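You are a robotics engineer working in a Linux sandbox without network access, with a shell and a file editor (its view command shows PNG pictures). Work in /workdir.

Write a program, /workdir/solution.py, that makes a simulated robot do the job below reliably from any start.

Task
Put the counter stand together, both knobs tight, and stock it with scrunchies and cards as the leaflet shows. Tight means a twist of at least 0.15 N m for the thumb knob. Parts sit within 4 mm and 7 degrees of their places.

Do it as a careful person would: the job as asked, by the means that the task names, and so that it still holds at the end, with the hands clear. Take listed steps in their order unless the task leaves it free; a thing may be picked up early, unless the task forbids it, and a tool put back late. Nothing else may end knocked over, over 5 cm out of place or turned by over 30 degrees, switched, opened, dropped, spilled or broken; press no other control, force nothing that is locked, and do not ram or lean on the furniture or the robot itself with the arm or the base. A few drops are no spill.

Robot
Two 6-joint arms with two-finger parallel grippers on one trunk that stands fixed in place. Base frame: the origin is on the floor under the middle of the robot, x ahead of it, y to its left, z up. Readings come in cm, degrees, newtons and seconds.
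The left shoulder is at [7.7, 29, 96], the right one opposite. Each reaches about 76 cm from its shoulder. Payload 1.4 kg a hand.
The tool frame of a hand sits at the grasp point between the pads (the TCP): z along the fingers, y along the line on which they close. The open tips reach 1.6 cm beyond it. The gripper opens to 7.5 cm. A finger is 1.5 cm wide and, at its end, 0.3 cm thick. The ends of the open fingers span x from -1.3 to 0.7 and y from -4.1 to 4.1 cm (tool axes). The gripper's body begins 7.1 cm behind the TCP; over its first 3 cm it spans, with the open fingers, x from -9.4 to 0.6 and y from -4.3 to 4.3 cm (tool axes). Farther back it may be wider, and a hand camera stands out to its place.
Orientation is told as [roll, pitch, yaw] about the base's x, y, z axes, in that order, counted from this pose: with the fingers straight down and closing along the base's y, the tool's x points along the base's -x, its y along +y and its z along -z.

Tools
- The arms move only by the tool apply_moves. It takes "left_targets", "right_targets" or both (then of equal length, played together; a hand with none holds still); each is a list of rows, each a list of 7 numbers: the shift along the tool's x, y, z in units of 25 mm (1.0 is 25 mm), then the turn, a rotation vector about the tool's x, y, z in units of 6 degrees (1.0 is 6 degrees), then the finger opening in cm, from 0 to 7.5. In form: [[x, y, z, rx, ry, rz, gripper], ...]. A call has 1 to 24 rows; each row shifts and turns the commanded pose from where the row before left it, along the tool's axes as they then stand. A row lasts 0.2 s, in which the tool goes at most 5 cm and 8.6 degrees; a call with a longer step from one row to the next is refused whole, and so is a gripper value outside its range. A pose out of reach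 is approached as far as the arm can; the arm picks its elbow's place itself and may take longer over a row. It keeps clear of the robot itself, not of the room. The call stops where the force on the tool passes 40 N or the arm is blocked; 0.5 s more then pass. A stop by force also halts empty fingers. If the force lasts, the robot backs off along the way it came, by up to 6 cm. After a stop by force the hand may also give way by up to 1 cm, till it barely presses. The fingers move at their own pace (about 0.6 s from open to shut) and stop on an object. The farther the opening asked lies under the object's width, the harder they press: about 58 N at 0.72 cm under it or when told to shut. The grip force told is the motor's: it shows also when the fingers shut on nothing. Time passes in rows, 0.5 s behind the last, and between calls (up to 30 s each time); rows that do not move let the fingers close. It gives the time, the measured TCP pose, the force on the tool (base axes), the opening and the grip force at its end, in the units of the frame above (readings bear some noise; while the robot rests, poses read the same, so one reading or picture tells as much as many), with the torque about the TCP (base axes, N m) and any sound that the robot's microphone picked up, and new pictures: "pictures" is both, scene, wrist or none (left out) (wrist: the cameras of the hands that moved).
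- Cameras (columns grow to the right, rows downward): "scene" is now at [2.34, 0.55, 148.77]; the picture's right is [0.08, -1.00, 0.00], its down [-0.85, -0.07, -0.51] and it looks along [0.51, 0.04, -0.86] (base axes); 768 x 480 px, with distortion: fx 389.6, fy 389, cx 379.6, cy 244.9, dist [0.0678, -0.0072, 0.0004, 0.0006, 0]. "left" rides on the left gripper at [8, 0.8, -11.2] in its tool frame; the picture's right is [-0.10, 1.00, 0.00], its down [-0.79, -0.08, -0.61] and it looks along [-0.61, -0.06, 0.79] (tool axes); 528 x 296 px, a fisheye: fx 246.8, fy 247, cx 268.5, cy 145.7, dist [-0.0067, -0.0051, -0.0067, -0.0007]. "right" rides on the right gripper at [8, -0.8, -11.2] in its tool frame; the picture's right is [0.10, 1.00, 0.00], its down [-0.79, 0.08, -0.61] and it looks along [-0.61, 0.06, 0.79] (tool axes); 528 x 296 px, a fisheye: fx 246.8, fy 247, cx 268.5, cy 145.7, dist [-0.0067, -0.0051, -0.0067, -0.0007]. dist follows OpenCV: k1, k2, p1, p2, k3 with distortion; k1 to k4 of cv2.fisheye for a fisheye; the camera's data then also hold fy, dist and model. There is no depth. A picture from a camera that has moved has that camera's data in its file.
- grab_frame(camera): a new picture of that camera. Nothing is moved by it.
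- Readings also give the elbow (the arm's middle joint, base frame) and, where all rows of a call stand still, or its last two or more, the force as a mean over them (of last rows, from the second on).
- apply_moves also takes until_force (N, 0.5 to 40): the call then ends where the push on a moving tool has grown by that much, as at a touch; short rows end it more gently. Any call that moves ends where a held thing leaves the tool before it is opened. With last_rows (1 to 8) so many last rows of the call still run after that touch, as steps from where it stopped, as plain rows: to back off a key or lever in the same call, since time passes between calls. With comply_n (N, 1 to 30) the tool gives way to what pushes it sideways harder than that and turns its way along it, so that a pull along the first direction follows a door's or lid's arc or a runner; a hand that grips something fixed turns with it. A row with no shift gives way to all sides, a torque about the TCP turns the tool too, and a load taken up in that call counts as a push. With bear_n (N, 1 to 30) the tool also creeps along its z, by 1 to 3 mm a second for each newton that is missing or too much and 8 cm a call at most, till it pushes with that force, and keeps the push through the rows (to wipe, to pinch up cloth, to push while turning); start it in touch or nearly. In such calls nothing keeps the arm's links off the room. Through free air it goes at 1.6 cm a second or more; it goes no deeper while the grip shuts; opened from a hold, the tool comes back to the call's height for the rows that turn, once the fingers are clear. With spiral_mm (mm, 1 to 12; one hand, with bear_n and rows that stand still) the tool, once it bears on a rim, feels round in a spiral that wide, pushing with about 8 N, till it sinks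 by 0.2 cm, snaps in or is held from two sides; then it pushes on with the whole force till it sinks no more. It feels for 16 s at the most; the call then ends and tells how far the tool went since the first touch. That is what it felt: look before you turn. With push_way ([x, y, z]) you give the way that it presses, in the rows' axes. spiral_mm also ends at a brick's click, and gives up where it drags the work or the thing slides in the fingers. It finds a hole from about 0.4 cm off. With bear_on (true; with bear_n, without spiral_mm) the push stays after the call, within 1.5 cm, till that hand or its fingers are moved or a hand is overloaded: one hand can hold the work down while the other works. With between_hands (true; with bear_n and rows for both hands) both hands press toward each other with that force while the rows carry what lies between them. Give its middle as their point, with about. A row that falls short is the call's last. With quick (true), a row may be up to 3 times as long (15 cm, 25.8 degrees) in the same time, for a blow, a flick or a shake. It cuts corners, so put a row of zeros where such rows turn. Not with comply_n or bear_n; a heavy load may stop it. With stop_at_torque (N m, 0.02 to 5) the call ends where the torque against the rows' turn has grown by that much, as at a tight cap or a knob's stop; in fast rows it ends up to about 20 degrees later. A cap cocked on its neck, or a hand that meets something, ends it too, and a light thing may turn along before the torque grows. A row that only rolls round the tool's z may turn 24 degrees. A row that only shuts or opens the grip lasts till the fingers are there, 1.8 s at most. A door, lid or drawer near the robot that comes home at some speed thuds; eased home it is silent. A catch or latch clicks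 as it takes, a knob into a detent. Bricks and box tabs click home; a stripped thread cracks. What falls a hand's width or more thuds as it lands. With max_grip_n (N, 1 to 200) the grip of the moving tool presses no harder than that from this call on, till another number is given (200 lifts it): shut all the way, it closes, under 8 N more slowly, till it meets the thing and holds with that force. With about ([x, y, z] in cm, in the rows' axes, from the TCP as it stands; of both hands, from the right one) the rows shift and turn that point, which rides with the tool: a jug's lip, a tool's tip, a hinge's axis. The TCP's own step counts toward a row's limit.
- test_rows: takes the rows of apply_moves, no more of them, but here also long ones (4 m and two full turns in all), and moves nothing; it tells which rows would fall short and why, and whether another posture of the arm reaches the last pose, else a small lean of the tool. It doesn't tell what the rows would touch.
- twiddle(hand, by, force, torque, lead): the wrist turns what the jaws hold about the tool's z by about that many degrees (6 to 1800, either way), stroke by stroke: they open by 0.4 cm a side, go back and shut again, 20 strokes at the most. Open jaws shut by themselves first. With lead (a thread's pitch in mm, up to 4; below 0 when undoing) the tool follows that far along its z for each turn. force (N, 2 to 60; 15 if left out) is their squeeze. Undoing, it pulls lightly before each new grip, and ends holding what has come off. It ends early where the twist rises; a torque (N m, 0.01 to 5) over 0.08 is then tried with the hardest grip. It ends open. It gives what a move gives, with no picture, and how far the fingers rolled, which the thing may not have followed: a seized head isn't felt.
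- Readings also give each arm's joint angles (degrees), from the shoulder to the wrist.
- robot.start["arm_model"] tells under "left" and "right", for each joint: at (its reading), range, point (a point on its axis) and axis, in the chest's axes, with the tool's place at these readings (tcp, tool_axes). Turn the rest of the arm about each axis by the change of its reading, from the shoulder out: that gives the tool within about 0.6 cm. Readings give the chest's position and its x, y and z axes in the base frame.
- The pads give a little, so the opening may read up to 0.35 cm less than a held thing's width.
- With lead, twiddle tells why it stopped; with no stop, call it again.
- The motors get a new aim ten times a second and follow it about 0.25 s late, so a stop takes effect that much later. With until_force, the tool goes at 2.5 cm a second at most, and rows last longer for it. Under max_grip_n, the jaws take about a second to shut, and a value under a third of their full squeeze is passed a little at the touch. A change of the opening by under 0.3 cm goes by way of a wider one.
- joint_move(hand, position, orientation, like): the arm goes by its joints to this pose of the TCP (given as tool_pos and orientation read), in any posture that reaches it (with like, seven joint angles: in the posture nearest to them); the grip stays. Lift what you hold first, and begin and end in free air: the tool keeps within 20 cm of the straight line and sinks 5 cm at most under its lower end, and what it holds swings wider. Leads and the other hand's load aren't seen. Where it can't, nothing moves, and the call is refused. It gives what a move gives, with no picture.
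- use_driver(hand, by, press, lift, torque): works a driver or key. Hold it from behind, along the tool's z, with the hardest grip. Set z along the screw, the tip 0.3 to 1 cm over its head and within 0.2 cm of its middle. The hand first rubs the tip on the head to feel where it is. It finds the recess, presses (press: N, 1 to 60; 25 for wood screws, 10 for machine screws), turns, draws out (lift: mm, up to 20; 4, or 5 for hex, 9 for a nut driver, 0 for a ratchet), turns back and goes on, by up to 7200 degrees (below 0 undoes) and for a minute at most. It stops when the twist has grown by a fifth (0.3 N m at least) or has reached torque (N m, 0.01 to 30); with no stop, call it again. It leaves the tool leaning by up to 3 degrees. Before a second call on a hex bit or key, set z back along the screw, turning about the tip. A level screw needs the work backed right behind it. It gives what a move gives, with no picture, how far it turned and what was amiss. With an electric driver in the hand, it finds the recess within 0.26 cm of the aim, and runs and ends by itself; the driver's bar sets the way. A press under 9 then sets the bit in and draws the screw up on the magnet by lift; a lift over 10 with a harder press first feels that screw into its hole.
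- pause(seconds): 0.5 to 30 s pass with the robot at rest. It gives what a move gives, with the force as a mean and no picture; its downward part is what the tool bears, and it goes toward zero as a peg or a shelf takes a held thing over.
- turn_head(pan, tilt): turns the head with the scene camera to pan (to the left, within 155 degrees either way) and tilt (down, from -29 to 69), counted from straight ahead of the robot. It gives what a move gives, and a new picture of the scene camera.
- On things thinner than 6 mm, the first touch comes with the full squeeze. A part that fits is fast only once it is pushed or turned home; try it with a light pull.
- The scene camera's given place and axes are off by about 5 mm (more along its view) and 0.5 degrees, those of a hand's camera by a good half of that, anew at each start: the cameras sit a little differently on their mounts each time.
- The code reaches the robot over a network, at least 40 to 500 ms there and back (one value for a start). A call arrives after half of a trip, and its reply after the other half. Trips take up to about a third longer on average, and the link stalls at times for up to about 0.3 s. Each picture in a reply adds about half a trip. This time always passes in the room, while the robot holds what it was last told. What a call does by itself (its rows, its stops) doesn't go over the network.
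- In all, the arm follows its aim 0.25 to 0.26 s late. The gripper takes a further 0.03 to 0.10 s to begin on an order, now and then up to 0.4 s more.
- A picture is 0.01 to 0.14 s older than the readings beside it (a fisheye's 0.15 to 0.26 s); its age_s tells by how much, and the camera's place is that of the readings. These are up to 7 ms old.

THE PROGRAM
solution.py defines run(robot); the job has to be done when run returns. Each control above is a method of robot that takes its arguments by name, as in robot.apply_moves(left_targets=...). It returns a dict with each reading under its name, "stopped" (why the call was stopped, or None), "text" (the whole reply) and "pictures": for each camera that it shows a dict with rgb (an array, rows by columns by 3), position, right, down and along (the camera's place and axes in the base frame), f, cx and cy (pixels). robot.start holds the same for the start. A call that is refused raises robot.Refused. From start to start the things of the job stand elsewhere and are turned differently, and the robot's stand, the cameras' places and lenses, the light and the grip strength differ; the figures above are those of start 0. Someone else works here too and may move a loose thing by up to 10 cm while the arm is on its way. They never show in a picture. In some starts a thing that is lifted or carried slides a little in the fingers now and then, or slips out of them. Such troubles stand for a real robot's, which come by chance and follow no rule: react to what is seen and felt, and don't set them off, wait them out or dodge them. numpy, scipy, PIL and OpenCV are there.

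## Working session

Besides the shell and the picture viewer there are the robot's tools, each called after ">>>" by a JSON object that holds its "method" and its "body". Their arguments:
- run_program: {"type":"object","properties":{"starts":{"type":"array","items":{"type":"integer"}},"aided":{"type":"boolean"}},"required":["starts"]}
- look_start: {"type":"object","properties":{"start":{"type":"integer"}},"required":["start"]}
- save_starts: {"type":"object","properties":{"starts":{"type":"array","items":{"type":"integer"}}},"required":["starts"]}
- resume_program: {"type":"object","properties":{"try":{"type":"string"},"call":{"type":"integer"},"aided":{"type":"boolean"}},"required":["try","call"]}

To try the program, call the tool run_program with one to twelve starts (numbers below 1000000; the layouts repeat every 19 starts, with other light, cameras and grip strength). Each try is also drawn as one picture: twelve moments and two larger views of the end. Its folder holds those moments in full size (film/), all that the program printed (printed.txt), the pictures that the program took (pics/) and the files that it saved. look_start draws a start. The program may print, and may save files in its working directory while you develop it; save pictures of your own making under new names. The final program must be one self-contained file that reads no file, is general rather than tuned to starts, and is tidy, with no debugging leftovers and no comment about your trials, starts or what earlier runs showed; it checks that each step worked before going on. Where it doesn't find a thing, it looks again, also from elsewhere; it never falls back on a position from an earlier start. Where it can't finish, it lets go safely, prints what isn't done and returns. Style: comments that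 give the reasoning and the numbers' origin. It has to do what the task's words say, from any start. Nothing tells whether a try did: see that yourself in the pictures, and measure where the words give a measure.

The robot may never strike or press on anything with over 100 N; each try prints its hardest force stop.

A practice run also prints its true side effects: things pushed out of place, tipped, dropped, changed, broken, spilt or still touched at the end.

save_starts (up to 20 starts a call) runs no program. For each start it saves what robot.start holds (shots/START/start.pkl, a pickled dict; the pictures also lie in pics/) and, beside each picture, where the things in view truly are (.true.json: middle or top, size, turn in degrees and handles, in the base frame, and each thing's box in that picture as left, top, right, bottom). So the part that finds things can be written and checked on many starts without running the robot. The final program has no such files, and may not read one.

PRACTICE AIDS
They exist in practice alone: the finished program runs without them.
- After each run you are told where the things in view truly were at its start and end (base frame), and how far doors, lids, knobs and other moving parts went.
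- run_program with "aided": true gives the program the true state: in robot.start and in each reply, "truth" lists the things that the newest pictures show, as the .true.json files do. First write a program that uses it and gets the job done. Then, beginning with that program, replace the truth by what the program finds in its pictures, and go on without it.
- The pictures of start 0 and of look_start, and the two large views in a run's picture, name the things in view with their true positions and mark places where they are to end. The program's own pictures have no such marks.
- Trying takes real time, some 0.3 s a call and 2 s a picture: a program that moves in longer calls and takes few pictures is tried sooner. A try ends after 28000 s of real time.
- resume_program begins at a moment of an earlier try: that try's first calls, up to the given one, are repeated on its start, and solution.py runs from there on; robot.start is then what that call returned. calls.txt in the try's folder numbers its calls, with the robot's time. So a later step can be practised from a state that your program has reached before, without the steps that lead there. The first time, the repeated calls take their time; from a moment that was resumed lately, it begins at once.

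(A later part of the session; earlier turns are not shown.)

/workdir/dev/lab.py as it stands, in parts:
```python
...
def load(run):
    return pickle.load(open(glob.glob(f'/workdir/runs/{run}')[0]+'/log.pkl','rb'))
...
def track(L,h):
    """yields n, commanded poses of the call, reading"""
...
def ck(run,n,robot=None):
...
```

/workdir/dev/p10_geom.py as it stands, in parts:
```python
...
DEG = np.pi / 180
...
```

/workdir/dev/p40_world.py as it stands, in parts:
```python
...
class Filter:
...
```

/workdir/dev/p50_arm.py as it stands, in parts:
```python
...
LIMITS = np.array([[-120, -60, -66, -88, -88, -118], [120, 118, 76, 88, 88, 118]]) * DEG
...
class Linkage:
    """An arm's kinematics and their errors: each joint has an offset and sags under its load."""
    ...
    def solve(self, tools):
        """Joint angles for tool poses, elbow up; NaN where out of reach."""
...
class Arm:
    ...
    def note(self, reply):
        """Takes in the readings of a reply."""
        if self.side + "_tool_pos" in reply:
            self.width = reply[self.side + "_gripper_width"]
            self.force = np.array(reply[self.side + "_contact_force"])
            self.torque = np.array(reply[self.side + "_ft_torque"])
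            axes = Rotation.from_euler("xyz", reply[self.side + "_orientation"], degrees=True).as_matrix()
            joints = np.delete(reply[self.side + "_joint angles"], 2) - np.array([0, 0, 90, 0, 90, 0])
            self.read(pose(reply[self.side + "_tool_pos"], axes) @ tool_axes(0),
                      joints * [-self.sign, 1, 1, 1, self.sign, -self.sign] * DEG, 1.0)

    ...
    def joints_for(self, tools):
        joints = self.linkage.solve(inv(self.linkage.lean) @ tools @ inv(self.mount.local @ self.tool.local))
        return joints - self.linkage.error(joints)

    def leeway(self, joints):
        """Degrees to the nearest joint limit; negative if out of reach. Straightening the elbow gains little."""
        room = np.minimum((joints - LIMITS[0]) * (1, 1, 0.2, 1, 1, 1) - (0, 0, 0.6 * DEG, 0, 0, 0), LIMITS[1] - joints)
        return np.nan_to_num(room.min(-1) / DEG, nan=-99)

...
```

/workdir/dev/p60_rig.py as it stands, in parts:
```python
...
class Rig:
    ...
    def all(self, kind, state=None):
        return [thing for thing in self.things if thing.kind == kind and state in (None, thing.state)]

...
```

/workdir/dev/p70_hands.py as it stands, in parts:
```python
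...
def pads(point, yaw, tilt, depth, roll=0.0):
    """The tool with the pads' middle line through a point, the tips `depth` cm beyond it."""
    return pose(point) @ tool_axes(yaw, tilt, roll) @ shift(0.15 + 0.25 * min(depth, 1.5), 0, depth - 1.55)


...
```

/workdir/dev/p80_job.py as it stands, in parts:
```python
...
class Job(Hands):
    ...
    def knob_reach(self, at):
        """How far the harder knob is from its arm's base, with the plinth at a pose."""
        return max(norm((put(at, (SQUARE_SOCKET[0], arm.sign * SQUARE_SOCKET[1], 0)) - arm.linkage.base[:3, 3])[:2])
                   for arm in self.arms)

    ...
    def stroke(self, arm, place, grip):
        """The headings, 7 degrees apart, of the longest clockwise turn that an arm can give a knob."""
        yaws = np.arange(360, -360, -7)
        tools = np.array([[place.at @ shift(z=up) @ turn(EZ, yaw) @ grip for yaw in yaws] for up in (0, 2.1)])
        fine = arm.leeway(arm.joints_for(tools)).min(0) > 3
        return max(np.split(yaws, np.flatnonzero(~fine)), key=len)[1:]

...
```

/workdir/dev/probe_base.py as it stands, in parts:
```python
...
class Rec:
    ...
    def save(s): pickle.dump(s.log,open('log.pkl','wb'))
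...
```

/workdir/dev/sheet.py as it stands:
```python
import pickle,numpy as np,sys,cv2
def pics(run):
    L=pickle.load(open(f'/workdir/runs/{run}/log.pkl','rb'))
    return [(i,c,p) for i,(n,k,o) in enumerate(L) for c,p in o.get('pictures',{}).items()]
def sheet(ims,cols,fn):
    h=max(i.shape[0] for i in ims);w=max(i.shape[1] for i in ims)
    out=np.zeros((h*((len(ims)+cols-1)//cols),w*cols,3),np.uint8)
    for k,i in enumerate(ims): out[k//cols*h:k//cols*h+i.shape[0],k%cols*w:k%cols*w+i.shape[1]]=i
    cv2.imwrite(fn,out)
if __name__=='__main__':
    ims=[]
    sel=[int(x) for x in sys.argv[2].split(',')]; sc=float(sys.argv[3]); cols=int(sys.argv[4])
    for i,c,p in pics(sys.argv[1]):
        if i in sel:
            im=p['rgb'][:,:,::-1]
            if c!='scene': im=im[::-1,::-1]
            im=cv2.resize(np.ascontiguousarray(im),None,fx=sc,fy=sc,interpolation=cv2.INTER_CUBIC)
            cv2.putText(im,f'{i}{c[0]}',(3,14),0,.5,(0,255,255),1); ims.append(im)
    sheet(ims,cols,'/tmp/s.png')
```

View /tmp/s.png

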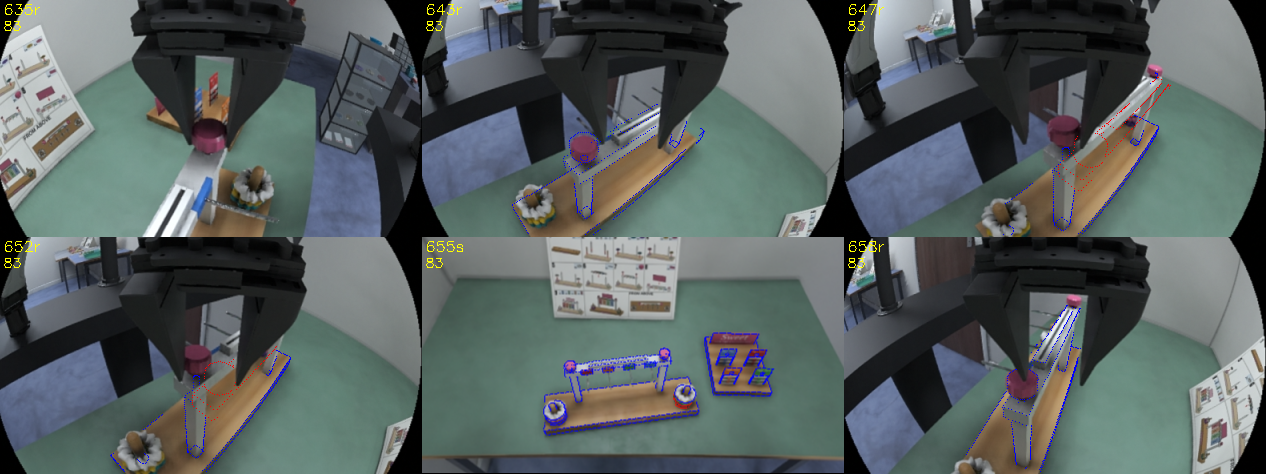

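```bash
cd /workdir/dev && cat > /tmp/c4.py <<'E'
import sys,pickle,numpy as np
np.set_printoptions(precision=2,suppress=True,linewidth=150)
d='/workdir/runs/'+sys.argv[1].replace('.','_start'); s=sys.argv[4]
for e in pickle.load(open(d+'/log.pkl','rb'))[0]:
    if int(sys.argv[2])<=e[0]<=int(sys.argv[3]) and s+'_targets' in e[2]:
        r=np.array(e[2][s+'_targets']); print(e[0],len(r),r[:,:3].sum(0)*2.5,r[:,3:6].sum(0)*6, [l for l in e[3].get('text','').split('\n') if not any(l.startswith(k) for k in('left_','right_','t:','chest','head'))])
E
python3 /tmp/c4.py 049.83 640 662 right; cat p60_rig.py
```

```text
641 24 [-3.16 -4.6  -4.51] [ -20.36   -1.6  -158.79] ["right joints allow a turn about the tool's z of: [0.0, -50.0]"]
642 11 [-3.48  4.53  4.51] [-13.85 -11.02 -39.81] ["right joints allow a turn about the tool's z of: [20.0, 0.0]"]
644 5 [0.4  2.29 0.52] [-1.08 -0.61  1.78] ["right joints allow a turn about the tool's z of: [40.0, 0.0]"]
645 7 [-0.34 -0.42  0.65] [ 0.74 -0.15 -0.31] ["right joints allow a turn about the tool's z of: [50.0, -10.0]"]
646 7 [0.1  0.2  0.17] [-0.04  0.07  0.08] ["right joints allow a turn about the tool's z of: [60.0, -10.0]"]
648 5 [ 1.69 -2.56 -0.21] [-1.31  0.47  0.72] ["right joints allow a turn about the tool's z of: [0.0, 0.0]"]
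649 7 [-0.74 -0.26  0.07] [ 1.38 -0.39 -0.67] ["right joints allow a turn about the tool's z of: [10.0, -10.0]"]
650 7 [-0.54  0.57  0.24] [-1.43 -1.26  0.24] ["right joints allow a turn about the tool's z of: [10.0, -10.0]"]
651 7 [-0.28  0.02  0.28] [-0.24 -0.67 -0.1 ] ["right joints allow a turn about the tool's z of: [10.0, 0.0]"]
653 6 [ 1.19 -2.27 -2.15] [ 4.12  2.45 -1.34] ["right joints allow a turn about the tool's z of: [0.0, 0.0]"]
654 19 [ 41.14  16.91 -24.94] [ 34.41  12.7  102.83] ["right joints allow a turn about the tool's z of: [190.0, -50.0]"]
657 17 [-41.9   -3.9   22.76] [-31.56   1.69 -81.73] ["right joints allow a turn about the tool's z of: [10.0, -30.0]"]
659 4 [-0.46  0.55 -0.34] [0.45 0.49 1.1 ] ["right joints allow a turn about the tool's z of: [20.0, -30.0]"]
660 7 [-0.01 -0.31  0.59] [ 0.88 -0.05 -0.36] ["right joints allow a turn about the tool's z of: [30.0, -30.0]"]
661 7 [0.32 0.69 0.46] [-1.91  0.3   0.68] ["right joints allow a turn about the tool's z of: [20.0, -30.0]"]
662 7 [0.26 0.12 0.45] [-0.69  0.42  0.14] ["right joints allow a turn about the tool's z of: [20.0, -30.0]"]
# ---------------------------------------------------------------- looking round

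class Rig:
    """The robot, the things, and what is known of them."""

    def __init__(self, robot):
        self.robot, self.belief, self.arms = robot, Filter(), []
        self.left, self.right = self.arms = [Arm(self, side) for side in ("left", "right")]
        self.head = Node(self.belief, None, np.eye(4), spread(0, 0))
        kit = [("plinth", "wood"), ("rack", "wood"), ("header", "pink")] + [("card", colour) for colour in HOOKS]
        kit += [("rail", "white")] + [("upright", "white")] * 2
        kit += [("scrunchie", colour) for stack in STACKS.values() for colour in stack]
        kit += [("knob", "pink")] * 2 + [("post", "wood")] * 2
        self.things = [Thing(self.belief, *entry) for entry in kit]
        self.plinth, self.rack = self.things[:2]
        self.table, self.room = None, DECK

    def call(self, name, **arguments):
        reply = getattr(self.robot, name)(**arguments)
        for arm in self.arms:
            arm.note(reply)
        return reply

    def move(self, rows, **options):
        """Plays rows for one arm or both. Returns the last reply."""
        count = max(map(len, rows.values()))
        rows = {arm: some + [[0] * 6 + some[-1][6:]] * (count - len(some)) for arm, some in rows.items()}
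        for first in range(0, count, 24):
            reply = self.call("apply_moves", **{arm.side + "_targets": rows[arm][first:first + 24] for arm in rows},
                              **options)
            if reply["stopped"] or "out of reach" in reply["text"]:
                for arm in rows:
                    arm.lose_aim()
                break
        for arm in rows:
            if arm.load and (arm.width < 0.5 * arm.hold.width - 0.2 or "left the tool" in reply["text"]):
                raise self.lose(arm.load, "slipped out")
        return reply

    def picture(self, camera):
        return View(self.call("grab_frame", camera=camera)["pictures"][camera])

    def all(self, kind, state=None):
        return [thing for thing in self.things if thing.kind == kind and state in (None, thing.state)]

    def lose(self, thing, why):
        """Marks a thing as lost. Returns the trouble to raise."""
        thing.fallen, thing.state = thing.fallen or thing.state != "loose" or thing.kind == "post", "lost"
        thing.attach(None, thing.at, spread(0, 0))
        for arm in self.arms:
            arm.load = None if arm.load is thing else arm.load
        return Trouble(f"the {thing} {why}")

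    def other(self, arm):
        return self.right if arm is self.left else self.left

    def nearest(self, thing):
        return min(self.arms, key=lambda arm: norm(thing.centre - arm.linkage.base[:3, 3]))

    def solids(self, but=()):
        """Everything in the room except the arms."""
        return sum((thing.shape.bulk(thing.at) for thing in self.things if thing.state != "lost" and thing not in but),
                   self.room)

    def obstacles(self, arm, but=()):
        return self.solids([arm.load, *but]) + self.other(arm).body()

    def cover(self, thing):
        return self.solids([thing]) + self.left.body() + self.right.body()

    def view(self, arm=None):
        """A new picture from a hand's camera, or from the head's."""
        view = self.picture(arm.side if arm else "scene")
        if arm:  # the camera's told place is a newer reading of the tool
            arm.read(view.at @ inv(arm.bracket), arm.linkage.read, 0.01)
        view.camera = arm.camera if arm else self.head
        view.at = view.camera.at
        return view

    def observe(self, view, thing, jolt=None):
        """Fits a thing where it should be or, failing that, where a push or a slip would put it."""
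        if jolt is None:
            jolt = thing.jolt(0.4, 2) if thing.state == "home" else thing.jolt(0.8, 6)
        others = self.solids([thing])
        strays = [at for at in thing.strays(view.camera) if others.gap(put(at, thing.skin)).min() > -0.5]
        return self.belief.observe(view, thing, thing.shape, self.cover(thing), thing.rough, jolt, strays)

    def register(self, view, but=()):
        """Pins the camera down on the large things in the picture."""
        for thing in self.things:
            if thing.kind in ("plinth", "rack", "rail", "upright") and thing.state in ("loose", "home") and thing not in but:
                self.observe(view, thing)

    def turn_head(self, pan, tilt):
        view = View(self.call("turn_head", pan=pan, tilt=tilt)["pictures"]["scene"])
        self.head.attach(None, view.at, spread((0.5, 0.5, 0.7), 0.5))
        view.camera = self.head
        return view

    def park(self, arm):
        """Out to the side, where the arm hides nothing on the table."""
        target = shift(27, 46 * arm.sign, 102) @ tool_axes(-20 * arm.sign, 24)
        if norm(arm.at[:3, 3] - target[:3, 3]) > 3:
            arm.travel(target, right_of_way=False)

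    def locate(self, view, thing):
        """Searches a whole picture for a lost thing."""
        cover = self.cover(thing)
        if thing.kind in ("card", "header") and self.rack.state != "lost":
            for slot in CARD_SLOTS if thing.kind == "card" else [HEADER_SLOT]:
                top = [(0, y, 2 * thing.middle[2] - down) for y in (-1.6, -1, 1, 1.6) for down in (0.5, 1.5, 2.5)]
                hue = np.median(sample(view.chroma, view.project(put(self.rack.at @ slot, top))[None])[0], 0)
                if thing.kind == "header" or thing.colour == min(HOOKS, key=lambda colour: off_colour(hue, colour)):
                    thing.attach(self.rack, slot, spread((0.1, 0.1, 0.03), (0.3, 2, 0.5)))
                    if self.observe(view, thing).match > (0.5 if thing.fallen else 0.2):
                        thing.state = "loose"
                        return
        thing.attach(None, thing.at, spread(0, 0))
        if thing.kind in ("card", "header") and not thing.fallen:
            return
        fit = Plan(view, cover, self.table).find(thing)
        for base in (self.plinth, self.rack) if thing.fallen else ():  # it may have landed on them
            x, y, top = base.shape.corners().max(0) + (3, 3, 0)
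            fit = fit or Plan(view, cover, box(None, (-x, x), (-y, y), (-9, 9)).placed(base.at), TABLE + top).find(thing)
        if fit:
            thing.attach(None, fit.at, thing.sliding(fit.at, 1.0, 2))
            if self.observe(view, thing).good:
                thing.state = "loose"

    def survey(self, view):
        """Checks in a picture that each thing is still there, and seeks those that are not."""
        if self.table is None:
            self.table, wall = find_table(view)
            self.room = DECK + wall + find_leaflet(view, self.table)
        for thing in self.things:
            if thing.state == "loose" or thing.state == "home" and view.camera is self.head:
                fit = self.observe(view, thing)
                stacked = thing.kind == "scrunchie" and thing.parent  # it hardly shows, and is gone only if seen elsewhere
                if fit.due > 5 and not fit.good and (not stacked or Plan(view, self.cover(None), self.table).find(thing)):
                    thing.fallen, thing.state = thing.fallen or thing.state == "home", "lost"
        for thing in self.things:
            if thing.state == "lost":
                self.locate(view, thing)

    def study(self, thing):
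        """Looks from three sides how a thing lies. One view does not tell whether it leans on something."""
        arm, views = self.nearest(thing), [self.view()]
        thing.loosen(thing.sliding(thing.at, 1, 3, 1, 0.1 if thing.kind == "knob" else 8))
        there = self.observe(views[0], thing).good
        while len(views) < 3 and self.watch(arm, [thing.centre], views[-1]):
            views.append(self.view(arm))
            self.register(views[-1], [thing])
            there |= self.observe(views[-1], thing).good
        if not there:
            thing.fallen = True
            raise self.lose(thing, "does not lie as expected")
        if thing.kind == "knob" and len(views) == 3:  # nearly a ball in outline, so all its ways to lie are tried
            cover, centre = self.solids([thing]), thing.centre
            guesses = [pose(centre) @ turn(EZ, yaw) @ pose(axes=lying[:3, :3]) @ pose(-thing.middle)
                       for lying in thing.rests for yaw in (range(0, 360, 20) if lying[0, 2] > 0.1 else [0])]
            scores = [np.mean([Fit(view, thing.shape, at, thing.sliding(at, 0.2, 4, 0.2), cover).match for view in views[-2:]])
                      + 0.05 * at[2, 2] for at in guesses]
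            at = guesses[np.argmax(scores)]
            dbg('scores', (np.array(scores) * 100).round().astype(int))
            thing.attach(None, at, thing.sliding(at, 0.3, 5, 0.2))
        dbg('fallen', thing, thing.centre, thing.at[:3, 2], tr(thing.kind))

    def calibrate(self, arm):
        """Looks at the fingers and the plinth from postures that differ in every joint."""
        for yaw, tilt, roll, aside, opening in ((0, 15, 0, 8, 7.5), (-20, 40, -45, 6, 4), (-80, 10, 0, 2, 7.5),
                                                (-50, 35, 40, 6, 7.5)):
            for nearer in range(0, 30, 4):
                target = (pose(self.plinth.centre + (-8 - nearer, aside * arm.sign, 0))
                          @ tool_axes(yaw * arm.sign, tilt, roll * arm.sign) @ shift(9, 0, -18))
                joints = arm.joints_for(target[None])
                if arm.leeway(joints)[0] > 5 and arm.clearance(joints, self.obstacles(arm), WIDE)[0] > 3:
                    arm.travel(target, opening)
                    view = self.view(arm)
                    self.belief.observe(view, arm.tool, arm.fingers(), Shape())
                    # At first the camera may be 40 px off; only all things together cannot be mistaken.
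                    everything = sum((thing.shape.placed(inv(self.plinth.at) @ thing.at)
                                      for thing in self.things if thing.state == "loose"), Shape())
                    self.belief.observe(view, self.plinth, everything, arm.body(), 0.15)
                    self.register(view)
                    break

    def watch(self, arm, points, camera):
        """Has a hand look at some points, from near by and across another camera's view. Returns it, if it can."""
        middle = np.mean(points, 0)
        sight = unit((-0.4, 0, 0.92))  # in tool axes: just past the fingertips
        tools = np.array([pose(middle) @ tool_axes(yaw, tilt) @ pose(-arm.camera.local[:3, 3] - away * sight)
                          for yaw in range(-120, 121, 15) for tilt in (0, 15, 30, 42, 54)
                          for away in (20, 24, 29, 35, 43)] + [arm.at])
        joints = arm.joints_for(tools)
        eyes = (tools @ arm.camera.local)[:, :3, 3]
        across = norm(np.cross(unit(eyes - middle), unit(camera.at[:3, 3] - middle)))
        cost = norm(eyes - middle) / (across + 0.3)
        cost[-1] *= 0.75  # staying put is preferred
        obstacles = self.obstacles(arm)
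        for i in np.argsort(cost):
            rays = unit(put(inv(tools[i] @ arm.camera.local), points))
            if arm.leeway(joints[i]) < 3 or rays[:, 2].min() < 0.75 or abs(rays[:, 1] + 0.25).max() > 0.22:
                continue
            if (arm.clearance(joints[i:i + 1], obstacles, WIDE)[0] > 2.5
                    and arm.apart(joints[i:i + 1])[0] > 7
                    and obstacles.entry(eyes[i], np.array(points)).min() > 0.93):
                if i < len(tools) - 1:
                    arm.travel(tools[i], WIDE, right_of_way=False)
                return [arm]
        return []
```

```bash
cd /workdir/dev && sed -n 1,40p lab.py; cat p10_geom.py | sed -n 1,89p
```

```text
import sys,pickle,glob,json,time
sys.path.insert(0,'/workdir/dev')
from sheet import sheet
for f in sorted(glob.glob('/workdir/dev/p[0-9][0-9]_*.py')): exec(compile(open(f).read(),f,'exec'))
np.set_printoptions(precision=2,suppress=True,linewidth=200)
def draw(view,items,sc=1.0,label='',crop=None):
    im=cv2.resize(view.rgb[:,:,::-1].astype(np.uint8),None,fx=sc,fy=sc,interpolation=cv2.INTER_CUBIC)
    for shape,at,col in items:
        o=Outline(view,shape,at,Shape())
        for p in o.pixels:
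            x,y=np.rint((p+.5)*sc-.5).astype(int); im[y:y+1+(sc>2),x:x+1+(sc>2)]=col
    if crop is not None:
        (x,y),w,h=crop; im=cv2.getRectSubPix(im,(int(w*sc),int(h*sc)),(float(x*sc),float(y*sc)))
    if view.fisheye: im=im[::-1,::-1]
    im=np.ascontiguousarray(im); cv2.putText(im,label,(3,14),0,.5,(0,255,255),1)
    return im
def true_pose(t):
    n=t['name'];c=np.array(t['centre'])
    if 'upright' in n: return pose(c)@turn(EZ,t['yaw']+180)@turn(EY,90)@shift(z=-8.6)
    return shift(c[0],c[1],t['foot_top_z'][0])@turn(EZ,t['yaw']+90)
def rect(v,T,xs,ys,ppc,label=''):
    """picture of the plane z=0 of frame T; x to the right, y up; grid ticks each cm"""
    X,Y=np.meshgrid(np.arange(xs[0],xs[1],1/ppc),np.arange(ys[1],ys[0],-1/ppc))
    im=cv2.remap(v.rgb,v.project(put(T,np.dstack([X,Y,0*X]))).astype(np.float32),None,cv2.INTER_CUBIC).clip(0,255).astype(np.uint8)[:,:,::-1].copy()
    for x in range(int(np.ceil(xs[0])),int(xs[1])+1):
        for y in range(int(np.ceil(ys[0])),int(ys[1])+1):
            cv2.circle(im,(int(round((x-xs[0])*ppc)),int(round((ys[1]-y)*ppc))),2 if x%5==0 and y%5==0 else 1,(0,0,255) if x==0 or y==0 else (255,0,0),-1)
    cv2.putText(im,label,(3,14),0,.5,(0,255,255),1)
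    return im
def load(run):
    return pickle.load(open(glob.glob(f'/workdir/runs/{run}')[0]+'/log.pkl','rb'))
def reading(o,h):
    return pose(o[h+'_tool_pos'],Rotation.from_euler('xyz',o[h+'_orientation'],degrees=True).as_matrix())@tool_axes(0)
def track(L,h):
    """yields n, commanded poses of the call, reading"""
    aim=None
    for n,name,k,o in L:
        if not isinstance(o,dict): continue
        if name=='joint_move' and k['hand']==h:
            aim=pose(k['position'],Rotation.from_euler('xyz',k['orientation'],degrees=True).as_matrix())@tool_axes(0); yield n,[aim],reading(o,h),o
"""Builds the counter stand and stocks it, in the order of its leaflet.

1. The two posts and the two uprights go into the plinth, which is then slid near.
2. Three scrunchies go onto each post.
3. The rail goes over the uprights' studs, and both knobs are screwed tight.
4. The header goes into the rail's slot, and each card onto the hook of its colour.

The parts fit within a millimetre, while the arms are soft and read their pose some
millimetres and degrees wrong. So the program fits the parts' outlines in its pictures,
which calibrates the arms as it goes, and it looks before and after each step. A step
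that goes wrong is begun anew after a look round.
"""

import contextlib
import itertools

import cv2
import numpy as np
from scipy.spatial import ConvexHull
from scipy.spatial.transform import Rotation

# ---------------------------------------------------------------- poses
# A pose is a 4 x 4 matrix, lengths are in cm. A "twist" is a small change of a
# pose in its own axes: three shifts, then a rotation vector in radians.

DEG = np.pi / 180
EX, EY, EZ = np.eye(3)


def pose(position=(0, 0, 0), axes=np.eye(3)):
    out = np.eye(4)
    out[:3, :3], out[:3, 3] = axes, position
    return out


def shift(x=0.0, y=0.0, z=0.0):
    return pose((x, y, z))


def rot(vector):
    return cv2.Rodrigues(np.array(vector, float))[0]


def turn(axis, degrees):
    return pose(axes=rot(np.asarray(axis) * degrees * DEG))


def inv(at):
    return pose(-at[:3, :3].T @ at[:3, 3], at[:3, :3].T)


def moved(at, twist):
    return at @ pose(twist[:3], rot(twist[3:]))


def twist_to(start, end):
    step = inv(start) @ end
    return np.r_[step[:3, 3], Rotation.from_matrix(step[:3, :3]).as_rotvec()]


def twist_map(at):
    """Matrix that turns a twist of a frame into the twist of the pose `at` riding on it."""
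    back = at[:3, :3].T
    return np.block([[back, back @ np.cross(at[:3, 3], np.eye(3))], [np.zeros((3, 3)), back]])


def put(at, points):
    return np.asarray(points, float) @ at[:3, :3].T + at[:3, 3]


def norm(vectors):
    return np.linalg.norm(vectors, axis=-1)


def unit(vectors):
    return np.asarray(vectors) / np.maximum(norm(vectors), 1e-9)[..., None]


def heading(vector):
    return np.arctan2(vector[1], vector[0]) / DEG




def spread(cm, degrees):
    """Covariance of a twist from its standard deviations (one or three of each)."""
    return np.diag(np.r_[np.ones(3) * cm + 1e-3, (np.ones(3) * degrees + 1e-2) * DEG] ** 2)
```

```bash
cd /workdir/dev && sed -n 40,75p lab.py; cat > t_dev.py <<'E'
from lab import *
L=load('049_start83')[0]
lk=Linkage(Filter(),-1)
for n,aims,rd,o in track(L,'right'):
    if 636<=n<=662:
        print(n,lk.solve(aims[-1])/DEG,lk.solve(rd)/DEG,aims[-1][:3,3],rd[:3,3])
E
python3 t_dev.py
```

```text
            aim=pose(k['position'],Rotation.from_euler('xyz',k['orientation'],degrees=True).as_matrix())@tool_axes(0); yield n,[aim],reading(o,h),o
        elif name=='apply_moves' and h+'_targets' in k and aim is not None:
            A=[]
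            for r in k[h+'_targets']:
                aim=moved(aim,np.r_[np.array(r[:3])*2.5,np.array(r[3:6])*6*DEG]); A.append(aim)
            yield n,A,reading(o,h),o
class Fake:
    Refused=Exception
def ck(run,n,robot=None):
    class U(pickle.Unpickler):
        def persistent_load(s,i): return robot if i=='robot' else globals()[i]
    job=U(open(glob.glob(f'/workdir/runs/{run}')[0]+f'/ck{n}.pkl','rb')).load()
    for t in job.things:
        for k,v in vars(Thing(Filter(),t.kind,t.colour)).items():
            if k in ('coloured','plain','skin','rests','middle') or k not in vars(t): setattr(t,k,v)
    for a in job.arms: a.dead_ends=vars(a).get("dead_ends",[])
    return job
def pic(run,n,cam=None):
    d=glob.glob(f'/workdir/runs/{run}')[0]; L=load(run)[0]
    o=[e[3] for e in L if e[0]==n and isinstance(e[3],dict)][0]; cam=cam or list(o['pictures'])[0]
    nums=sorted({int(f.split('/')[-1].split('_')[0]) for f in glob.glob(d+'/pics/*.png')})
    ent=[e[0] for e in L if isinstance(e[3],dict) and e[3].get('pictures')]
    fn=dict(zip(ent[::-1],nums[::-1]))[n]
    return {**o['pictures'][cam],'rgb':cv2.imread(f'{d}/pics/{fn:03d}_{cam}.png')[:,:,::-1]}
def explain(view,shape,at,cover,sc=4,w=140,h=70,label=''):
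    o=Outline(view,shape,at,cover); e=o.edges(2.5); off,tr=e[:2]
    im=cv2.resize(view.rgb[:,:,::-1].astype(np.uint8),None,fx=sc,fy=sc,interpolation=cv2.INTER_CUBIC)
    for i,(p,n,a,t) in enumerate(zip(o.pixels,o.normals,off,tr)):
        P=lambda p: tuple(np.rint((p+.5)*sc-.5).astype(int))
        if t>.15: cv2.line(im,P(p),P(p+a*n),(0,255,255),1)
        cv2.circle(im,P(p),1,(255,0,0) if t>.15 and abs(a)<1.3 else (0,200,0) if len(e)>2 and e[2][i]>.5 else (0,0,255),-1)
    c=(o.pixels.min(0)+o.pixels.max(0))/2
    im=cv2.getRectSubPix(im,(int(w*sc),int(h*sc)),(float(c[0]*sc),float(c[1]*sc)))
    im=np.ascontiguousarray(im[::-1,::-1] if view.fisheye else im); cv2.putText(im,label,(3,14),0,.5,(0,255,255),1)
    return im
def pics(run):
636 [ 28.69  38.   -28.61  79.19 -13.3   95.4 ] [ 28.84  37.75 -28.26  77.49 -12.9   95.82] [44.77 -8.29 94.15] [45.2  -7.78 94.22]
637 [ 28.98  37.68 -28.46  77.65 -12.79  95.83] [ 28.9   37.46 -27.84  76.94 -12.84  95.69] [45.14 -7.65 94.37] [45.23 -7.69 94.26]
638 [ 28.98  37.68 -28.46  77.65 -12.79  95.83] [ 28.91  37.44 -27.36  76.89 -12.8   95.79] [45.14 -7.65 94.37] [45.08 -7.75 94.05]
639 [ 29.23  38.74 -34.17  83.94 -12.45  95.81] [ 29.11  37.17 -32.12  81.73 -12.72  95.85] [44.5  -7.66 96.06] [44.77 -7.72 96.34]
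640 [ 29.11  37.17 -32.12  81.73 -12.72  95.85] [ 29.07  37.43 -32.29  81.46 -12.85  95.87] [44.77 -7.72 96.34] [44.96 -7.69 96.23]
641 [ 28.76  45.98 -59.05  86.01   8.79 -64.58] [ 28.88  46.05 -60.54  74.58   8.39 -64.01] [ 49.5   -7.71 101.81] [ 53.77  -5.35 104.12]
642 [  28.44   38.23  -34.97   84.54   14.56 -108.55] [  28.47   39.62  -36.26   80.16   14.75 -108.35] [45.92 -8.21 96.86] [47.92 -7.05 96.66]
644 [  27.13   33.98  -26.     81.43   14.88 -108.45] [  27.4    35.19  -26.75   80.86   14.91 -108.43] [44.6  -9.95 95.9 ] [44.97 -9.52 95.39]
645 [  27.81   33.76  -24.42   79.22   15.24 -107.9 ] [  27.71   35.22  -26.21   80.03   14.88 -108.27] [44.58 -9.28 95.39] [44.98 -9.26 95.14]
646 [  27.7    33.34  -23.26   78.52   15.16 -107.94] [  27.61   34.73  -24.51   78.71   14.82 -108.35] [44.49 -9.45 95.17] [44.94 -9.39 94.74]
648 [  26.95   44.31  -41.61   87.24   14.31 -108.29] [  26.93   44.3   -42.25   79.05   13.75 -108.06] [47.51 -8.83 95.19] [50.88 -7.33 95.97]
649 [  27.61   42.33  -38.37   84.59   15.11 -107.97] [  27.22   43.51  -39.86   79.39   13.73 -108.29] [47.17 -8.14 95.31] [49.94 -7.52 95.38]
650 [  27.81   42.41  -38.28   86.17   15.86 -107.99] [  27.25   43.54  -40.21   79.47   13.93 -108.29] [46.36 -8.13 95.16] [49.98 -7.41 95.53]
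651 [  28.     42.5   -37.97   86.17   16.42 -108.  ] [  27.29   42.69  -38.11   79.47   14.22 -108.33] [46.11 -7.9  94.96] [49.28 -7.63 95.16]
653 [  27.14   45.63  -47.55   88.     15.42 -108.89] [  27.2    44.9   -46.79   78.17   14.47 -108.56] [48.76 -7.62 96.9 ] [52.29 -6.08 97.99]
654 [-39.98  -8.56  12.27  67.93  21.24 -63.21] [-39.37  -7.67  11.56  68.35  20.73 -63.21] [ 29.5  -46.62 102.8 ] [ 29.72 -46.6  102.7 ]
656 [-39.37  -7.67  11.56  68.35  20.73 -63.21] [-39.4   -7.65  11.63  68.3   20.77 -63.35] [ 29.72 -46.6  102.7 ] [ 29.72 -46.61 102.66]
657 [ 27.89  46.76 -47.78  84.87  14.22 -85.72] [ 27.61  45.65 -46.35  78.25  14.6  -85.52] [48.44 -7.73 96.03] [50.57 -6.75 96.66]
659 [ 28.61  44.43 -44.27  83.09  13.65 -83.76] [ 28.29  44.18 -43.2   79.    13.75 -84.26] [47.78 -7.58 96.3 ] [49.15 -7.11 96.22]
660 [ 28.77  43.82 -41.84  80.33  13.59 -83.74] [ 28.64  43.89 -42.52  78.76  13.85 -84.14] [48.05 -7.3  95.77] [48.88 -6.89 96.13]
661 [ 28.64  44.29 -41.51  81.54  13.51 -83.68] [ 28.49  43.96 -42.58  79.09  14.26 -84.02] [47.56 -7.73 95.18] [48.77 -6.95 96.08]
662 [ 28.59  44.79 -41.27  81.57  13.18 -83.76] [ 28.64  43.89 -42.41  78.99  13.84 -83.93] [47.54 -7.89 94.68] [48.75 -6.96 96.06]
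```

```bash
cd /workdir/dev && cat > t_dev.py <<'E'
from lab import *
import matplotlib
E
python3 -c "import matplotlib" 2>&1 | tail -1
cat > t_dev.py <<'E'
from lab import *
R=[]
for d in sorted(glob.glob('/workdir/runs/04[5689]*')):
    run=d.split('/')[-1]
    try: L=load(run)[0]
    except Exception: continue
    for h,s in (('left',1),('right',-1)):
        lk=Linkage(Filter(),s); bad=False
        for n,aims,rd,o in track(L,h):
            if len(aims)==1 and 'joint' in o.get('text','')[:0]: pass
            c,r=lk.solve(aims[-1])/DEG,lk.solve(rd)/DEG
            R.append((int(run[:3]),int(run.split('start')[1]),s,n,*c,*r,o[h+'_gripper_width'],o[h+'_grip_force'],*o[h+'_contact_force']))
np.save('/tmp/R.npy',np.array(R))
E
OMP_NUM_THREADS=1 timeout 550 python3 t_dev.py; cat > /tmp/p.py <<'E'
import numpy as np,cv2
np.set_printoptions(precision=1,suppress=True,linewidth=200)
R=np.load('/tmp/R.npy'); R=R[~np.isnan(R).any(1)]
c,r=R[:,4:10],R[:,10:16]; e=c-r
print(len(R))
big=(abs(e[:,3])>4.5)&(R[:,17]<3)
print(big.sum())
seen=set()
for row,cc,rr in zip(R[big],c[big],r[big]):
    k=(row[0],row[1],row[2],row[3]//40)
    if k in seen: continue
    seen.add(k); print(row[:4].astype(int),cc,cc-rr,row[18:])
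E
python3 /tmp/p.py | head -70
```

```text
ModuleNotFoundError: No module named 'matplotlib'
35145
30
[45 57  1 77] [-18.9  55.8  -2.6  -9.2  -1.3   1.8] [ 0.1  3.  -0.7  7.9  0.  -0. ] [-1.4 -0.2 -0.1]
[ 45  64  -1 589] [ 31.4  45.  -59.7  85.4   8.2 -68.1] [-0.4 -0.3  1.2  9.7  0.5 -0.5] [-1.3 -1.2 -5.9]
[ 45  64  -1 752] [ 31.5  42.8 -41.6  87.2 -14.1  97.1] [-0.   1.2 -1.6  6.  -0.1  0.2] [-8.3 -5.7 -5.6]
[ 46  67  -1 698] [ 28.8  46.  -59.4  85.4   9.7 -57.8] [-0.2 -0.3  0.7  6.   0.6 -0.2] [6.8 4.  2.8]
[ 46  69  -1 597] [ 28.9  41.7 -51.2  85.6   9.2 -51.6] [-0.1  0.6 -0.5  4.5  0.4 -0.2] [-0.6  0.7 -2.4]
[ 46  74  -1 564] [ 38.9  34.6 -24.5  59.4  23.7 -47.5] [ 45.4  20.5 -45.1  30.4  23.7 -46.3] [ 4.6 -0.1  0.5]
[ 48  67   1 214] [ 34.6  41.3   3.8  46.  -28.7  93.7] [ 44.4  60.6 -43.6  20.3 -16.8  59.3] [ 1.9 -0.3  3.2]
[ 48  67   1 619] [-36.8  51.8   5.6  13.   20.2  57. ] [-1.5  5.5  3.2  5.1  0.5 -0.2] [ 3.3  1.7 11.3]
[ 48  67  -1 167] [ -4.7  35.4 -36.3  79.3   2.6 -18.6] [-52.2   1.2   1.5  12.2  -6.1  30.7] [-0.9 -0.1 -0.7]
[ 48  78   1 434] [ -24.2   32.   -19.4   80.9   13.2 -115.4] [ 0.2  2.1  1.8 -5.2  2.  -1.3] [ 1.6 -1.6 11.8]
[ 48  78   1 442] [ -23.7   32.6  -19.1   80.7   13.6 -116.1] [ 0.3  2.2  1.7 -5.6  2.4 -1.7] [-0.2 -1.3 10.6]
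[ 48  83  -1 778] [ 31.1  35.3 -42.4  86.    5.4 -61.9] [-0.1 -0.2 -0.4  5.3  0.4 -0.2] [ 2.2  1.7 -0.4]
[ 48  83  -1 933] [ 31.4  33.3 -32.   87.4 -14.4 103.7] [-0.1  1.3 -1.4  4.7 -0.2 -0.1] [-2.7 -1.9 -4.1]
[ 48  85   1 130] [-42.2  74.3 -47.7 -12.   46.9  -8.3] [-13.1  30.8 -32.2 -63.2  32.3 -51.3] [ 4.  -2.8 -0.9]
[ 49  57  -1 164] [ -13.5   22.7   41.2   20.9  -14.4 -104. ] [-12.9   3.2  11.5 -17.2  -1.1 -14.6] [-1.2 -0.2  1.5]
[ 49  83  -1 641] [ 28.8  46.  -59.1  86.    8.8 -64.6] [-0.1 -0.1  1.5 11.4  0.4 -0.6] [-13.1  -6.1  -9.9]
[ 49  86  -1 652] [ 31.4  46.4 -62.1  85.5   8.7 -51.7] [ 0.2 -0.3 -0.1  6.8  0.5 -0.5] [-10.6  -5.7  -8.4]
```

```bash
cd /workdir/dev && cat > /tmp/p.py <<'E'
import numpy as np,cv2
np.set_printoptions(precision=1,suppress=True,linewidth=200)
R=np.load('/tmp/R.npy'); R=R[~np.isnan(R).any(1)]
c,r=R[:,4:10],R[:,10:16]; e=c-r
for s in (1,-1):
  print('side',s,' rows: q4 cmd, cols: q6; n/median/max of e4')
  for lo in (70,76,79,81,83,85):
    hi={70:76,76:79,85:90}.get(lo,lo+2); out=[]
    for a in range(-120,120,40):
        m=(R[:,2]==s)&(c[:,3]>=lo)&(c[:,3]<hi)&(c[:,5]>=a)&(c[:,5]<a+40)&(R[:,17]<3)
        out.append('%4d %4.1f %4.1f'%(m.sum(),np.median(e[m,3]),e[m,3].max()) if m.any() else ' '*14)
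    print(lo,' | '.join(out))
m=(c[:,3]>82)&(R[:,17]<3)&(R[:,2]==-1)&(c[:,5]<0)
for row,cc,rr in list(zip(R[m],c[m],r[m]))[:45]: print(row[:4].astype(int),cc,rr[3],row[18:])
E
python3 /tmp/p.py
```

```text
side 1  rows: q4 cmd, cols: q6; n/median/max of e4
70    3 -0.0  0.2 |   74  0.4  1.0 |   19  0.0  0.1 |    7  0.0  0.5 |  408  0.3  1.5 |   44  0.1  0.3
76  223  0.3  0.8 |   18  0.3  0.8 |    7  0.0  0.0 |                |   67  0.0  1.1 |  392  0.0  0.7
79  227  0.3  1.2 |   15  0.2  0.7 |                |    1  0.0  0.0 |   48  0.1  1.1 |  121  0.0  0.2
81   59 -0.4  1.0 |    4 -0.3 -0.2 |    4  0.0  0.0 |                |    9  0.5  1.0 |   31  0.2  1.0
83   35 -0.1  0.6 |   10 -0.0  0.8 |    3  0.0  0.0 |                |    8  0.6  1.0 |   31  0.2  1.4
85   12  0.0  1.0 |   34  0.0  1.2 |    1  0.0  0.0 |    2  0.0  0.0 |    1 -0.0 -0.0 |   20  0.4  1.9
side -1  rows: q4 cmd, cols: q6; n/median/max of e4
70   98  0.1  1.5 |  594  0.4  1.3 |   32  0.0  1.2 |   11  0.3  1.3 |   27  0.1  0.5 |    2 -0.2 -0.2
76  265  0.4  1.2 |   92  0.3  1.1 |    5  0.0  0.3 |    2  0.0  0.0 |   23 -0.0  1.4 |  303 -0.0  0.8
79  238  0.3  1.6 |    6  0.2  1.1 |    4  0.0 12.2 |                |    2  0.4  1.2 |  290 -0.0  0.4
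81   61 -0.2  2.6 |    6  0.2  0.8 |    3  0.0  0.0 |                |    1  0.0  0.0 |   35  0.0  0.8
83   41 -0.0  6.6 |   19  0.0  1.4 |                |    1  0.0  0.0 |    6 -0.0  0.5 |   31  0.1  2.2
85   19  0.1  9.8 |   25  0.5 11.4 |                |                |    1  0.2  0.2 |   40  0.3  6.0
[ 45  54  -1 639] [ 25.6  42.2 -51.5  85.2  17.3 -81.1] 85.8908715228096 [-13.1  -4.7  -8.3]
[ 45  54  -1 640] [ 25.6  35.6 -28.6  83.2  17.3 -81.1] 83.24237171903076 [6.9 3.2 2.4]
[ 45  55  -1 603] [ 30.9  38.8 -45.3  85.2   9.5 -61. ] 85.39686365310418 [0.5 2.2 0.2]
[ 45  55  -1 604] [ 30.7  33.5 -26.2  85.4  14.9 -97.6] 85.76510745134269 [10.6  5.6  2.6]
[ 45  55  -1 606] [ 31.4  33.3 -24.6  83.3  13.8 -97.1] 84.33324057981217 [4.7 2.  2. ]
[ 45  56  -1 598] [ 27.6  45.6 -57.9  84.7  13.  -74.4] 84.83136231375552 [5.5 4.4 3.3]
[ 45  56  -1 599] [ 27.6  37.5 -32.6  85.2  15.3 -89. ] 85.03393977550836 [-4.5 -2.5 -3.9]
[ 45  56  -1 601] [ 28.5  36.5 -29.8  83.   14.  -87.7] 83.35499249216414 [11.3  3.4  3.1]
[ 45  57  -1 750] [ 24.1  38.2 -44.2  84.6   8.3 -49.2] 84.82812544245411 [-4.7  0.3 -3.6]
[ 45  57  -1 751] [  24.    33.   -25.5   84.8   15.1 -107.3] 85.12628158400103 [6.5 2.6 1.7]
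[ 45  57  -1 753] [  24.8   32.5  -23.4   82.9   13.9 -106.1] 83.2793943577097 [7.  1.3 1.7]
[ 45  58  -1 608] [ 27.8  43.6 -51.9  84.3  15.7 -82.3] 83.47633988584818 [10.6  5.4  4.3]
[ 45  58  -1 609] [ 27.8  38.3 -33.7  84.   15.7 -82.3] 83.72852232981198 [5.  3.  0.9]
[ 45  58  -1 611] [ 28.6  40.5 -34.5  83.7  14.7 -81.3] 83.69816682112925 [-0.7 -1.4  1.6]
[ 45  58  -1 612] [ 28.8  38.8 -32.1  82.1  14.6 -81.3] 82.30722717652218 [6.1 3.1 1.4]
[ 45  59  -1 703] [ 27.7  45.9 -59.   85.5  10.  -66.6] 84.82310366158377 [7.4 4.4 4.8]
[ 45  59  -1 704] [ 27.7  37.4 -33.4  83.6  14.1 -95.8] 83.4954743901428 [7.1 3.4 1.3]
[ 45  59  -1 706] [ 28.5  36.9 -31.4  82.1  12.8 -94.5] 82.83138415189475 [7.7 2.2 1.6]
[ 45  60  -1 611] [ 31.4  45.3 -60.2  85.4  10.3 -65.5] 84.55099825769352 [7.7 3.7 3.3]
[ 45  60  -1 612] [ 29.4  39.  -35.6  83.5  13.5 -88.9] 82.92794943787952 [4.8 2.8 0.6]
[ 45  60  -1 614] [ 30.1  38.9 -34.3  82.3  12.4 -87.8] 82.52728281259316 [4.4 1.  1.2]
[ 45  61  -1 125] [ -4.5  55.1 -43.5  82.   45.1 -97.6] 81.88182727321876 [-6.6  1.5 -0.3]
[ 45  61  -1 585] [ 26.9  42.9 -52.6  84.6  12.8 -65.9] 84.73879000415788 [-5.  -1.5 -2.3]
[ 45  61  -1 586] [ 26.8  36.  -30.2  84.   17.2 -95.1] 83.72529005020783 [6.8 3.1 2.2]
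[ 45  61  -1 588] [ 27.   35.8 -28.6  82.6  17.3 -95.2] 82.67091734569242 [ 2.4  1.7 -0.1]
[ 45  62  -1 124] [ -3.3  54.7 -41.8  82.1  42.  -93.7] 82.39868788923293 [-7.8  0.4 -0.8]
[ 45  62  -1 576] [ 27.3  39.7 -46.9  84.6  11.  -68.6] 84.84562345332323 [-11.6  -4.5  -7. ]
[ 45  62  -1 577] [ 27.2  34.  -26.6  84.3  14.3 -90.6] 84.20668341711756 [5.6 2.6 1.2]
[ 45  62  -1 579] [ 27.3  35.2 -25.6  83.5  14.4 -90.7] 83.56890569733139 [2.6 0.7 2.3]
[ 45  63  -1 578] [ 32.8  44.1 -54.9  85.3   8.2 -61.8] 85.29748758651506 [-8.4 -4.3 -6.3]
[ 45  63  -1 579] [ 32.6  36.7 -31.8  85.2  13.3 -98.3] 85.41482809550662 [4.6 2.9 2. ]
[ 45  63  -1 581] [ 32.9  36.1 -29.5  82.8  13.4 -97.7] 83.27899542951107 [4.3 2.6 0.9]
[ 45  64  -1 589] [ 31.4  45.  -59.7  85.4   8.2 -68.1] 75.7124950105379 [-1.3 -1.2 -5.9]
[ 45  64  -1 590] [  29.5   38.4  -35.    83.1   14.4 -106.5] 80.17313281379731 [7.  4.7 2.9]
[ 45  65  -1 578] [ 27.9  42.8 -52.8  85.3  13.9 -75.6] 85.78139985651143 [-0.3  1.6  0.2]
[ 45  65  -1 579] [ 27.8  35.9 -29.9  85.7  16.2 -90.3] 85.92370735289693 [8.3 4.4 3.3]
[ 45  65  -1 581] [ 28.6  35.7 -28.4  83.5  14.9 -89.2] 83.91551666355846 [5.8 2.5 2.2]
[ 46  66  -1 631] [ 29.6  44.2 -55.8  84.7  11.4 -67.3] 84.8053149851326 [-6.7 -2.6 -3.8]
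[ 46  66  -1 632] [ 29.5  36.5 -31.6  83.9  14.7 -89.2] 84.08893085755172 [6.  3.7 1.7]
[ 46  66  -1 634] [ 30.3  35.9 -29.4  82.1  13.5 -88.2] 82.28939230480285 [6.7 3.1 1.9]
[ 46  67  -1 698] [ 28.8  46.  -59.4  85.4   9.7 -57.8] 79.44007246613347 [6.8 4.  2.8]
[ 46  67  -1 699] [  28.7   37.5  -33.7   83.8   15.6 -101.6] 83.21340311333329 [7.9 5.  4. ]
[ 46  68  -1 590] [ 30.   40.8 -48.4  85.3   8.  -47.8] 83.64796640923376 [-12.3  -5.1  -7.3]
[ 46  68  -1 591] [  30.    35.2  -29.3   83.7   14.8 -106. ] 83.5030551691187 [7.9 5.3 1.6]
[ 46  68  -1 593] [  29.7   35.9  -28.2   82.8   14.8 -106.2] 82.5318233084592 [3.8 2.1 2.1]
```

```bash
cd /workdir/dev && ./E <<'E'
sub('''        fine = arm.leeway(arm.joints_for(tools)).min(0) > 3
''','''        joints = arm.joints_for(tools)
        bend = joints[..., 3] - joints[..., 2] / 4  # the wrist may stop a degree short for every four that the elbow opens
        fine = ((arm.leeway(joints) > 3) & (bend < LIMITS[1, 3])).all(0)
''')
E
cat > t_stroke.py <<'E'
from lab import *
import re
for d in sorted(glob.glob('/workdir/runs/04[69]*')):
    run=d.split('/')[-1]
    ns=[int(re.match(r'\[(\d+)',l).group(1)) for l in open(d+'/debug.txt') if 'CHECKPOINT right pink knob' in l]
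    for n in ns:
        job=ck(run,n); grip=pads((0,0,1.65),0,14,.8)
        print(run,n,round(job.knob_reach(job.plinth.at),1),[[len(job.stroke(a,p,grip)) for a in job.arms] for p in job.places if p.kind=='knob'])
E
OMP_NUM_THREADS=1 python3 t_stroke.py
```

```text
046_start66 597 42.7 [[26, 0], [0, 24]]
046_start67 665 42.6 [[30, 0], [0, 26]]
046_start68 557 41.9 [[28, 0], [0, 28]]
046_start69 566 42.1 [[30, 0], [0, 29]]
046_start70 561 42.6 [[32, 0], [0, 23]]
046_start71 562 42.2 [[27, 0], [0, 26]]
046_start72 604 41.5 [[33, 0], [0, 27]]
046_start73 596 42.4 [[26, 0], [0, 20]]
046_start74 800 41.5 [[32, 0], [0, 25]]
046_start75 574 43.0 [[26, 0], [0, 21]]
046_start76 623 41.7 [[22, 0], [0, 31]]
049_start57 739 42.6 [[20, 0], [0, 30]]
049_start59 606 43.1 [[28, 0], [0, 24]]
049_start78 592 42.8 [[28, 0], [0, 24]]
049_start81 578 41.9 [[30, 0], [0, 25]]
049_start82 587 42.1 [[32, 0], [0, 28]]
049_start83 603 42.4 [[25, 0], [0, 26]]
049_start83 655 44.9 [[24, 0], [0, 18]]
049_start84 610 43.0 [[28, 0], [0, 21]]
049_start86 611 43.2 [[29, 0], [0, 26]]
049_start87 576 42.1 [[29, 0], [0, 29]]
```

```bash
cd /workdir/dev && grep -E "TROUBLE" ../runs/049_start57/debug.txt; cat > t_dev.py <<'E'
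from lab import *
L=load(sys.argv[1].replace('.','_start'))[0]; a,b=map(int,sys.argv[2:4])
for h,s in (('left',1),('right',-1)):
  lk=Linkage(Filter(),s)
  for n,aims,rd,o in track(L,h):
    if a<=n<=b:
        c=lk.solve(aims[-1])/DEG; r=(np.delete(o[h+'_joint angles'],2)-[0,0,90,0,90,0])*[-s,1,1,1,s,-s]
        print(n,h[0],len(aims),c.round(0),(c-r).round(1),o[h+'_gripper_width'],o['stopped'] or '')
E
n=$(grep -E "TROUBLE" ../runs/049_start57/debug.txt | head -1 | sed -E 's/\[([0-9]+).*/\1/'); python3 t_dev.py 049.57 $((n-22)) $n
```

```text
[163 317s] TROUBLE the white rail slipped out
[408 773s] TROUBLE the white scrunchie was missed by the fingers
[411 782s] TROUBLE the left arm stopped on its way: stopped in row 19 (left hand): the arm was blocked; the commanded pose is now the measured one
141 l 12 [-33.  53.  19. -49.  28.  -4.] [ 0.4  1.8  0.6  7.7 -0.9 -0.9] 1.5 
142 l 4 [-34.  51.  19. -56.  29.  -3.] [ 0.1 -0.2 -0.1  0.3 -0.2  0.3] 1.5 
145 l 1 [-34.  51.  19. -56.  29.  -3.] [ 0.2 -0.2 -0.1  0.2 -0.3  0.2] 2.69 
146 l 5 [-36.  45.  27. -59.  31.  -4.] [-0.3 -1.1  0.5 -0.6  0.6 -0.3] 2.69 
149 l 8 [-35.  39.  27. -53.  29.  -4.] [ 0.3 -0.9  0.3  0.4 -0.3 -0.4] 2.69 
150 l 1 [-35.  39.  27. -53.  30.  -3.] [ 0.   0.   0.  -0.1  0.  -0. ] 2.69 
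151 l 21 [ 45.  -8.  11.  80. -21.  62.] [ 0.5 -0.7 -0.5  0.7 -0.5  0.9] 2.69 
152 r 17 [-40.  -9.  13.  72.  21. -58.] [-0.5 -0.4  0.4  0.7 -0.4 -0.6] 7.44 
154 r 13 [ 35.  39.   8.  49. -11. -48.] [ 0.5  0.7 -0.5 -0.3 -0.8  0.5] 4.15 
156 r 3 [ 35.  41.  10.  48. -10. -48.] [ 0.3  0.9  0.3 -0.2 -0.5  0.3] 4.15 
157 r 7 [ 36.  42.  10.  46. -10. -48.] [ 0.3  0.5  0.6 -0.4  0.3  0.4] 4.15 
159 r 5 [ 35.  45.  11.  43. -10. -48.] [ 0.1  0.7  0.4 -0.4  0.1  0.5] 4.15 
160 r 1 [ 35.  45.  11.  43. -10. -48.] [ 0.2  0.7  0.4 -0.5  0.1  0.3] 2.34 
161 r 5 [ 35.  39.   9.  49. -10. -48.] [-0.1 -1.3 -0.3  0.3  0.   0.1] 2.34 
162 r 1 [ 35.  40.   9.  48. -10. -48.] [ 0.  -0.1 -0.1  0.1  0.   0. ] 2.34 
163 r 13 [ -14.   23.   41.   21.  -14. -104.] [-12.7   3.2  11.6 -17.4  -1.2 -14.7] 0.01 stopped in row 9 (right hand): the held thing left the tool; the commanded pose is now the measured one
```

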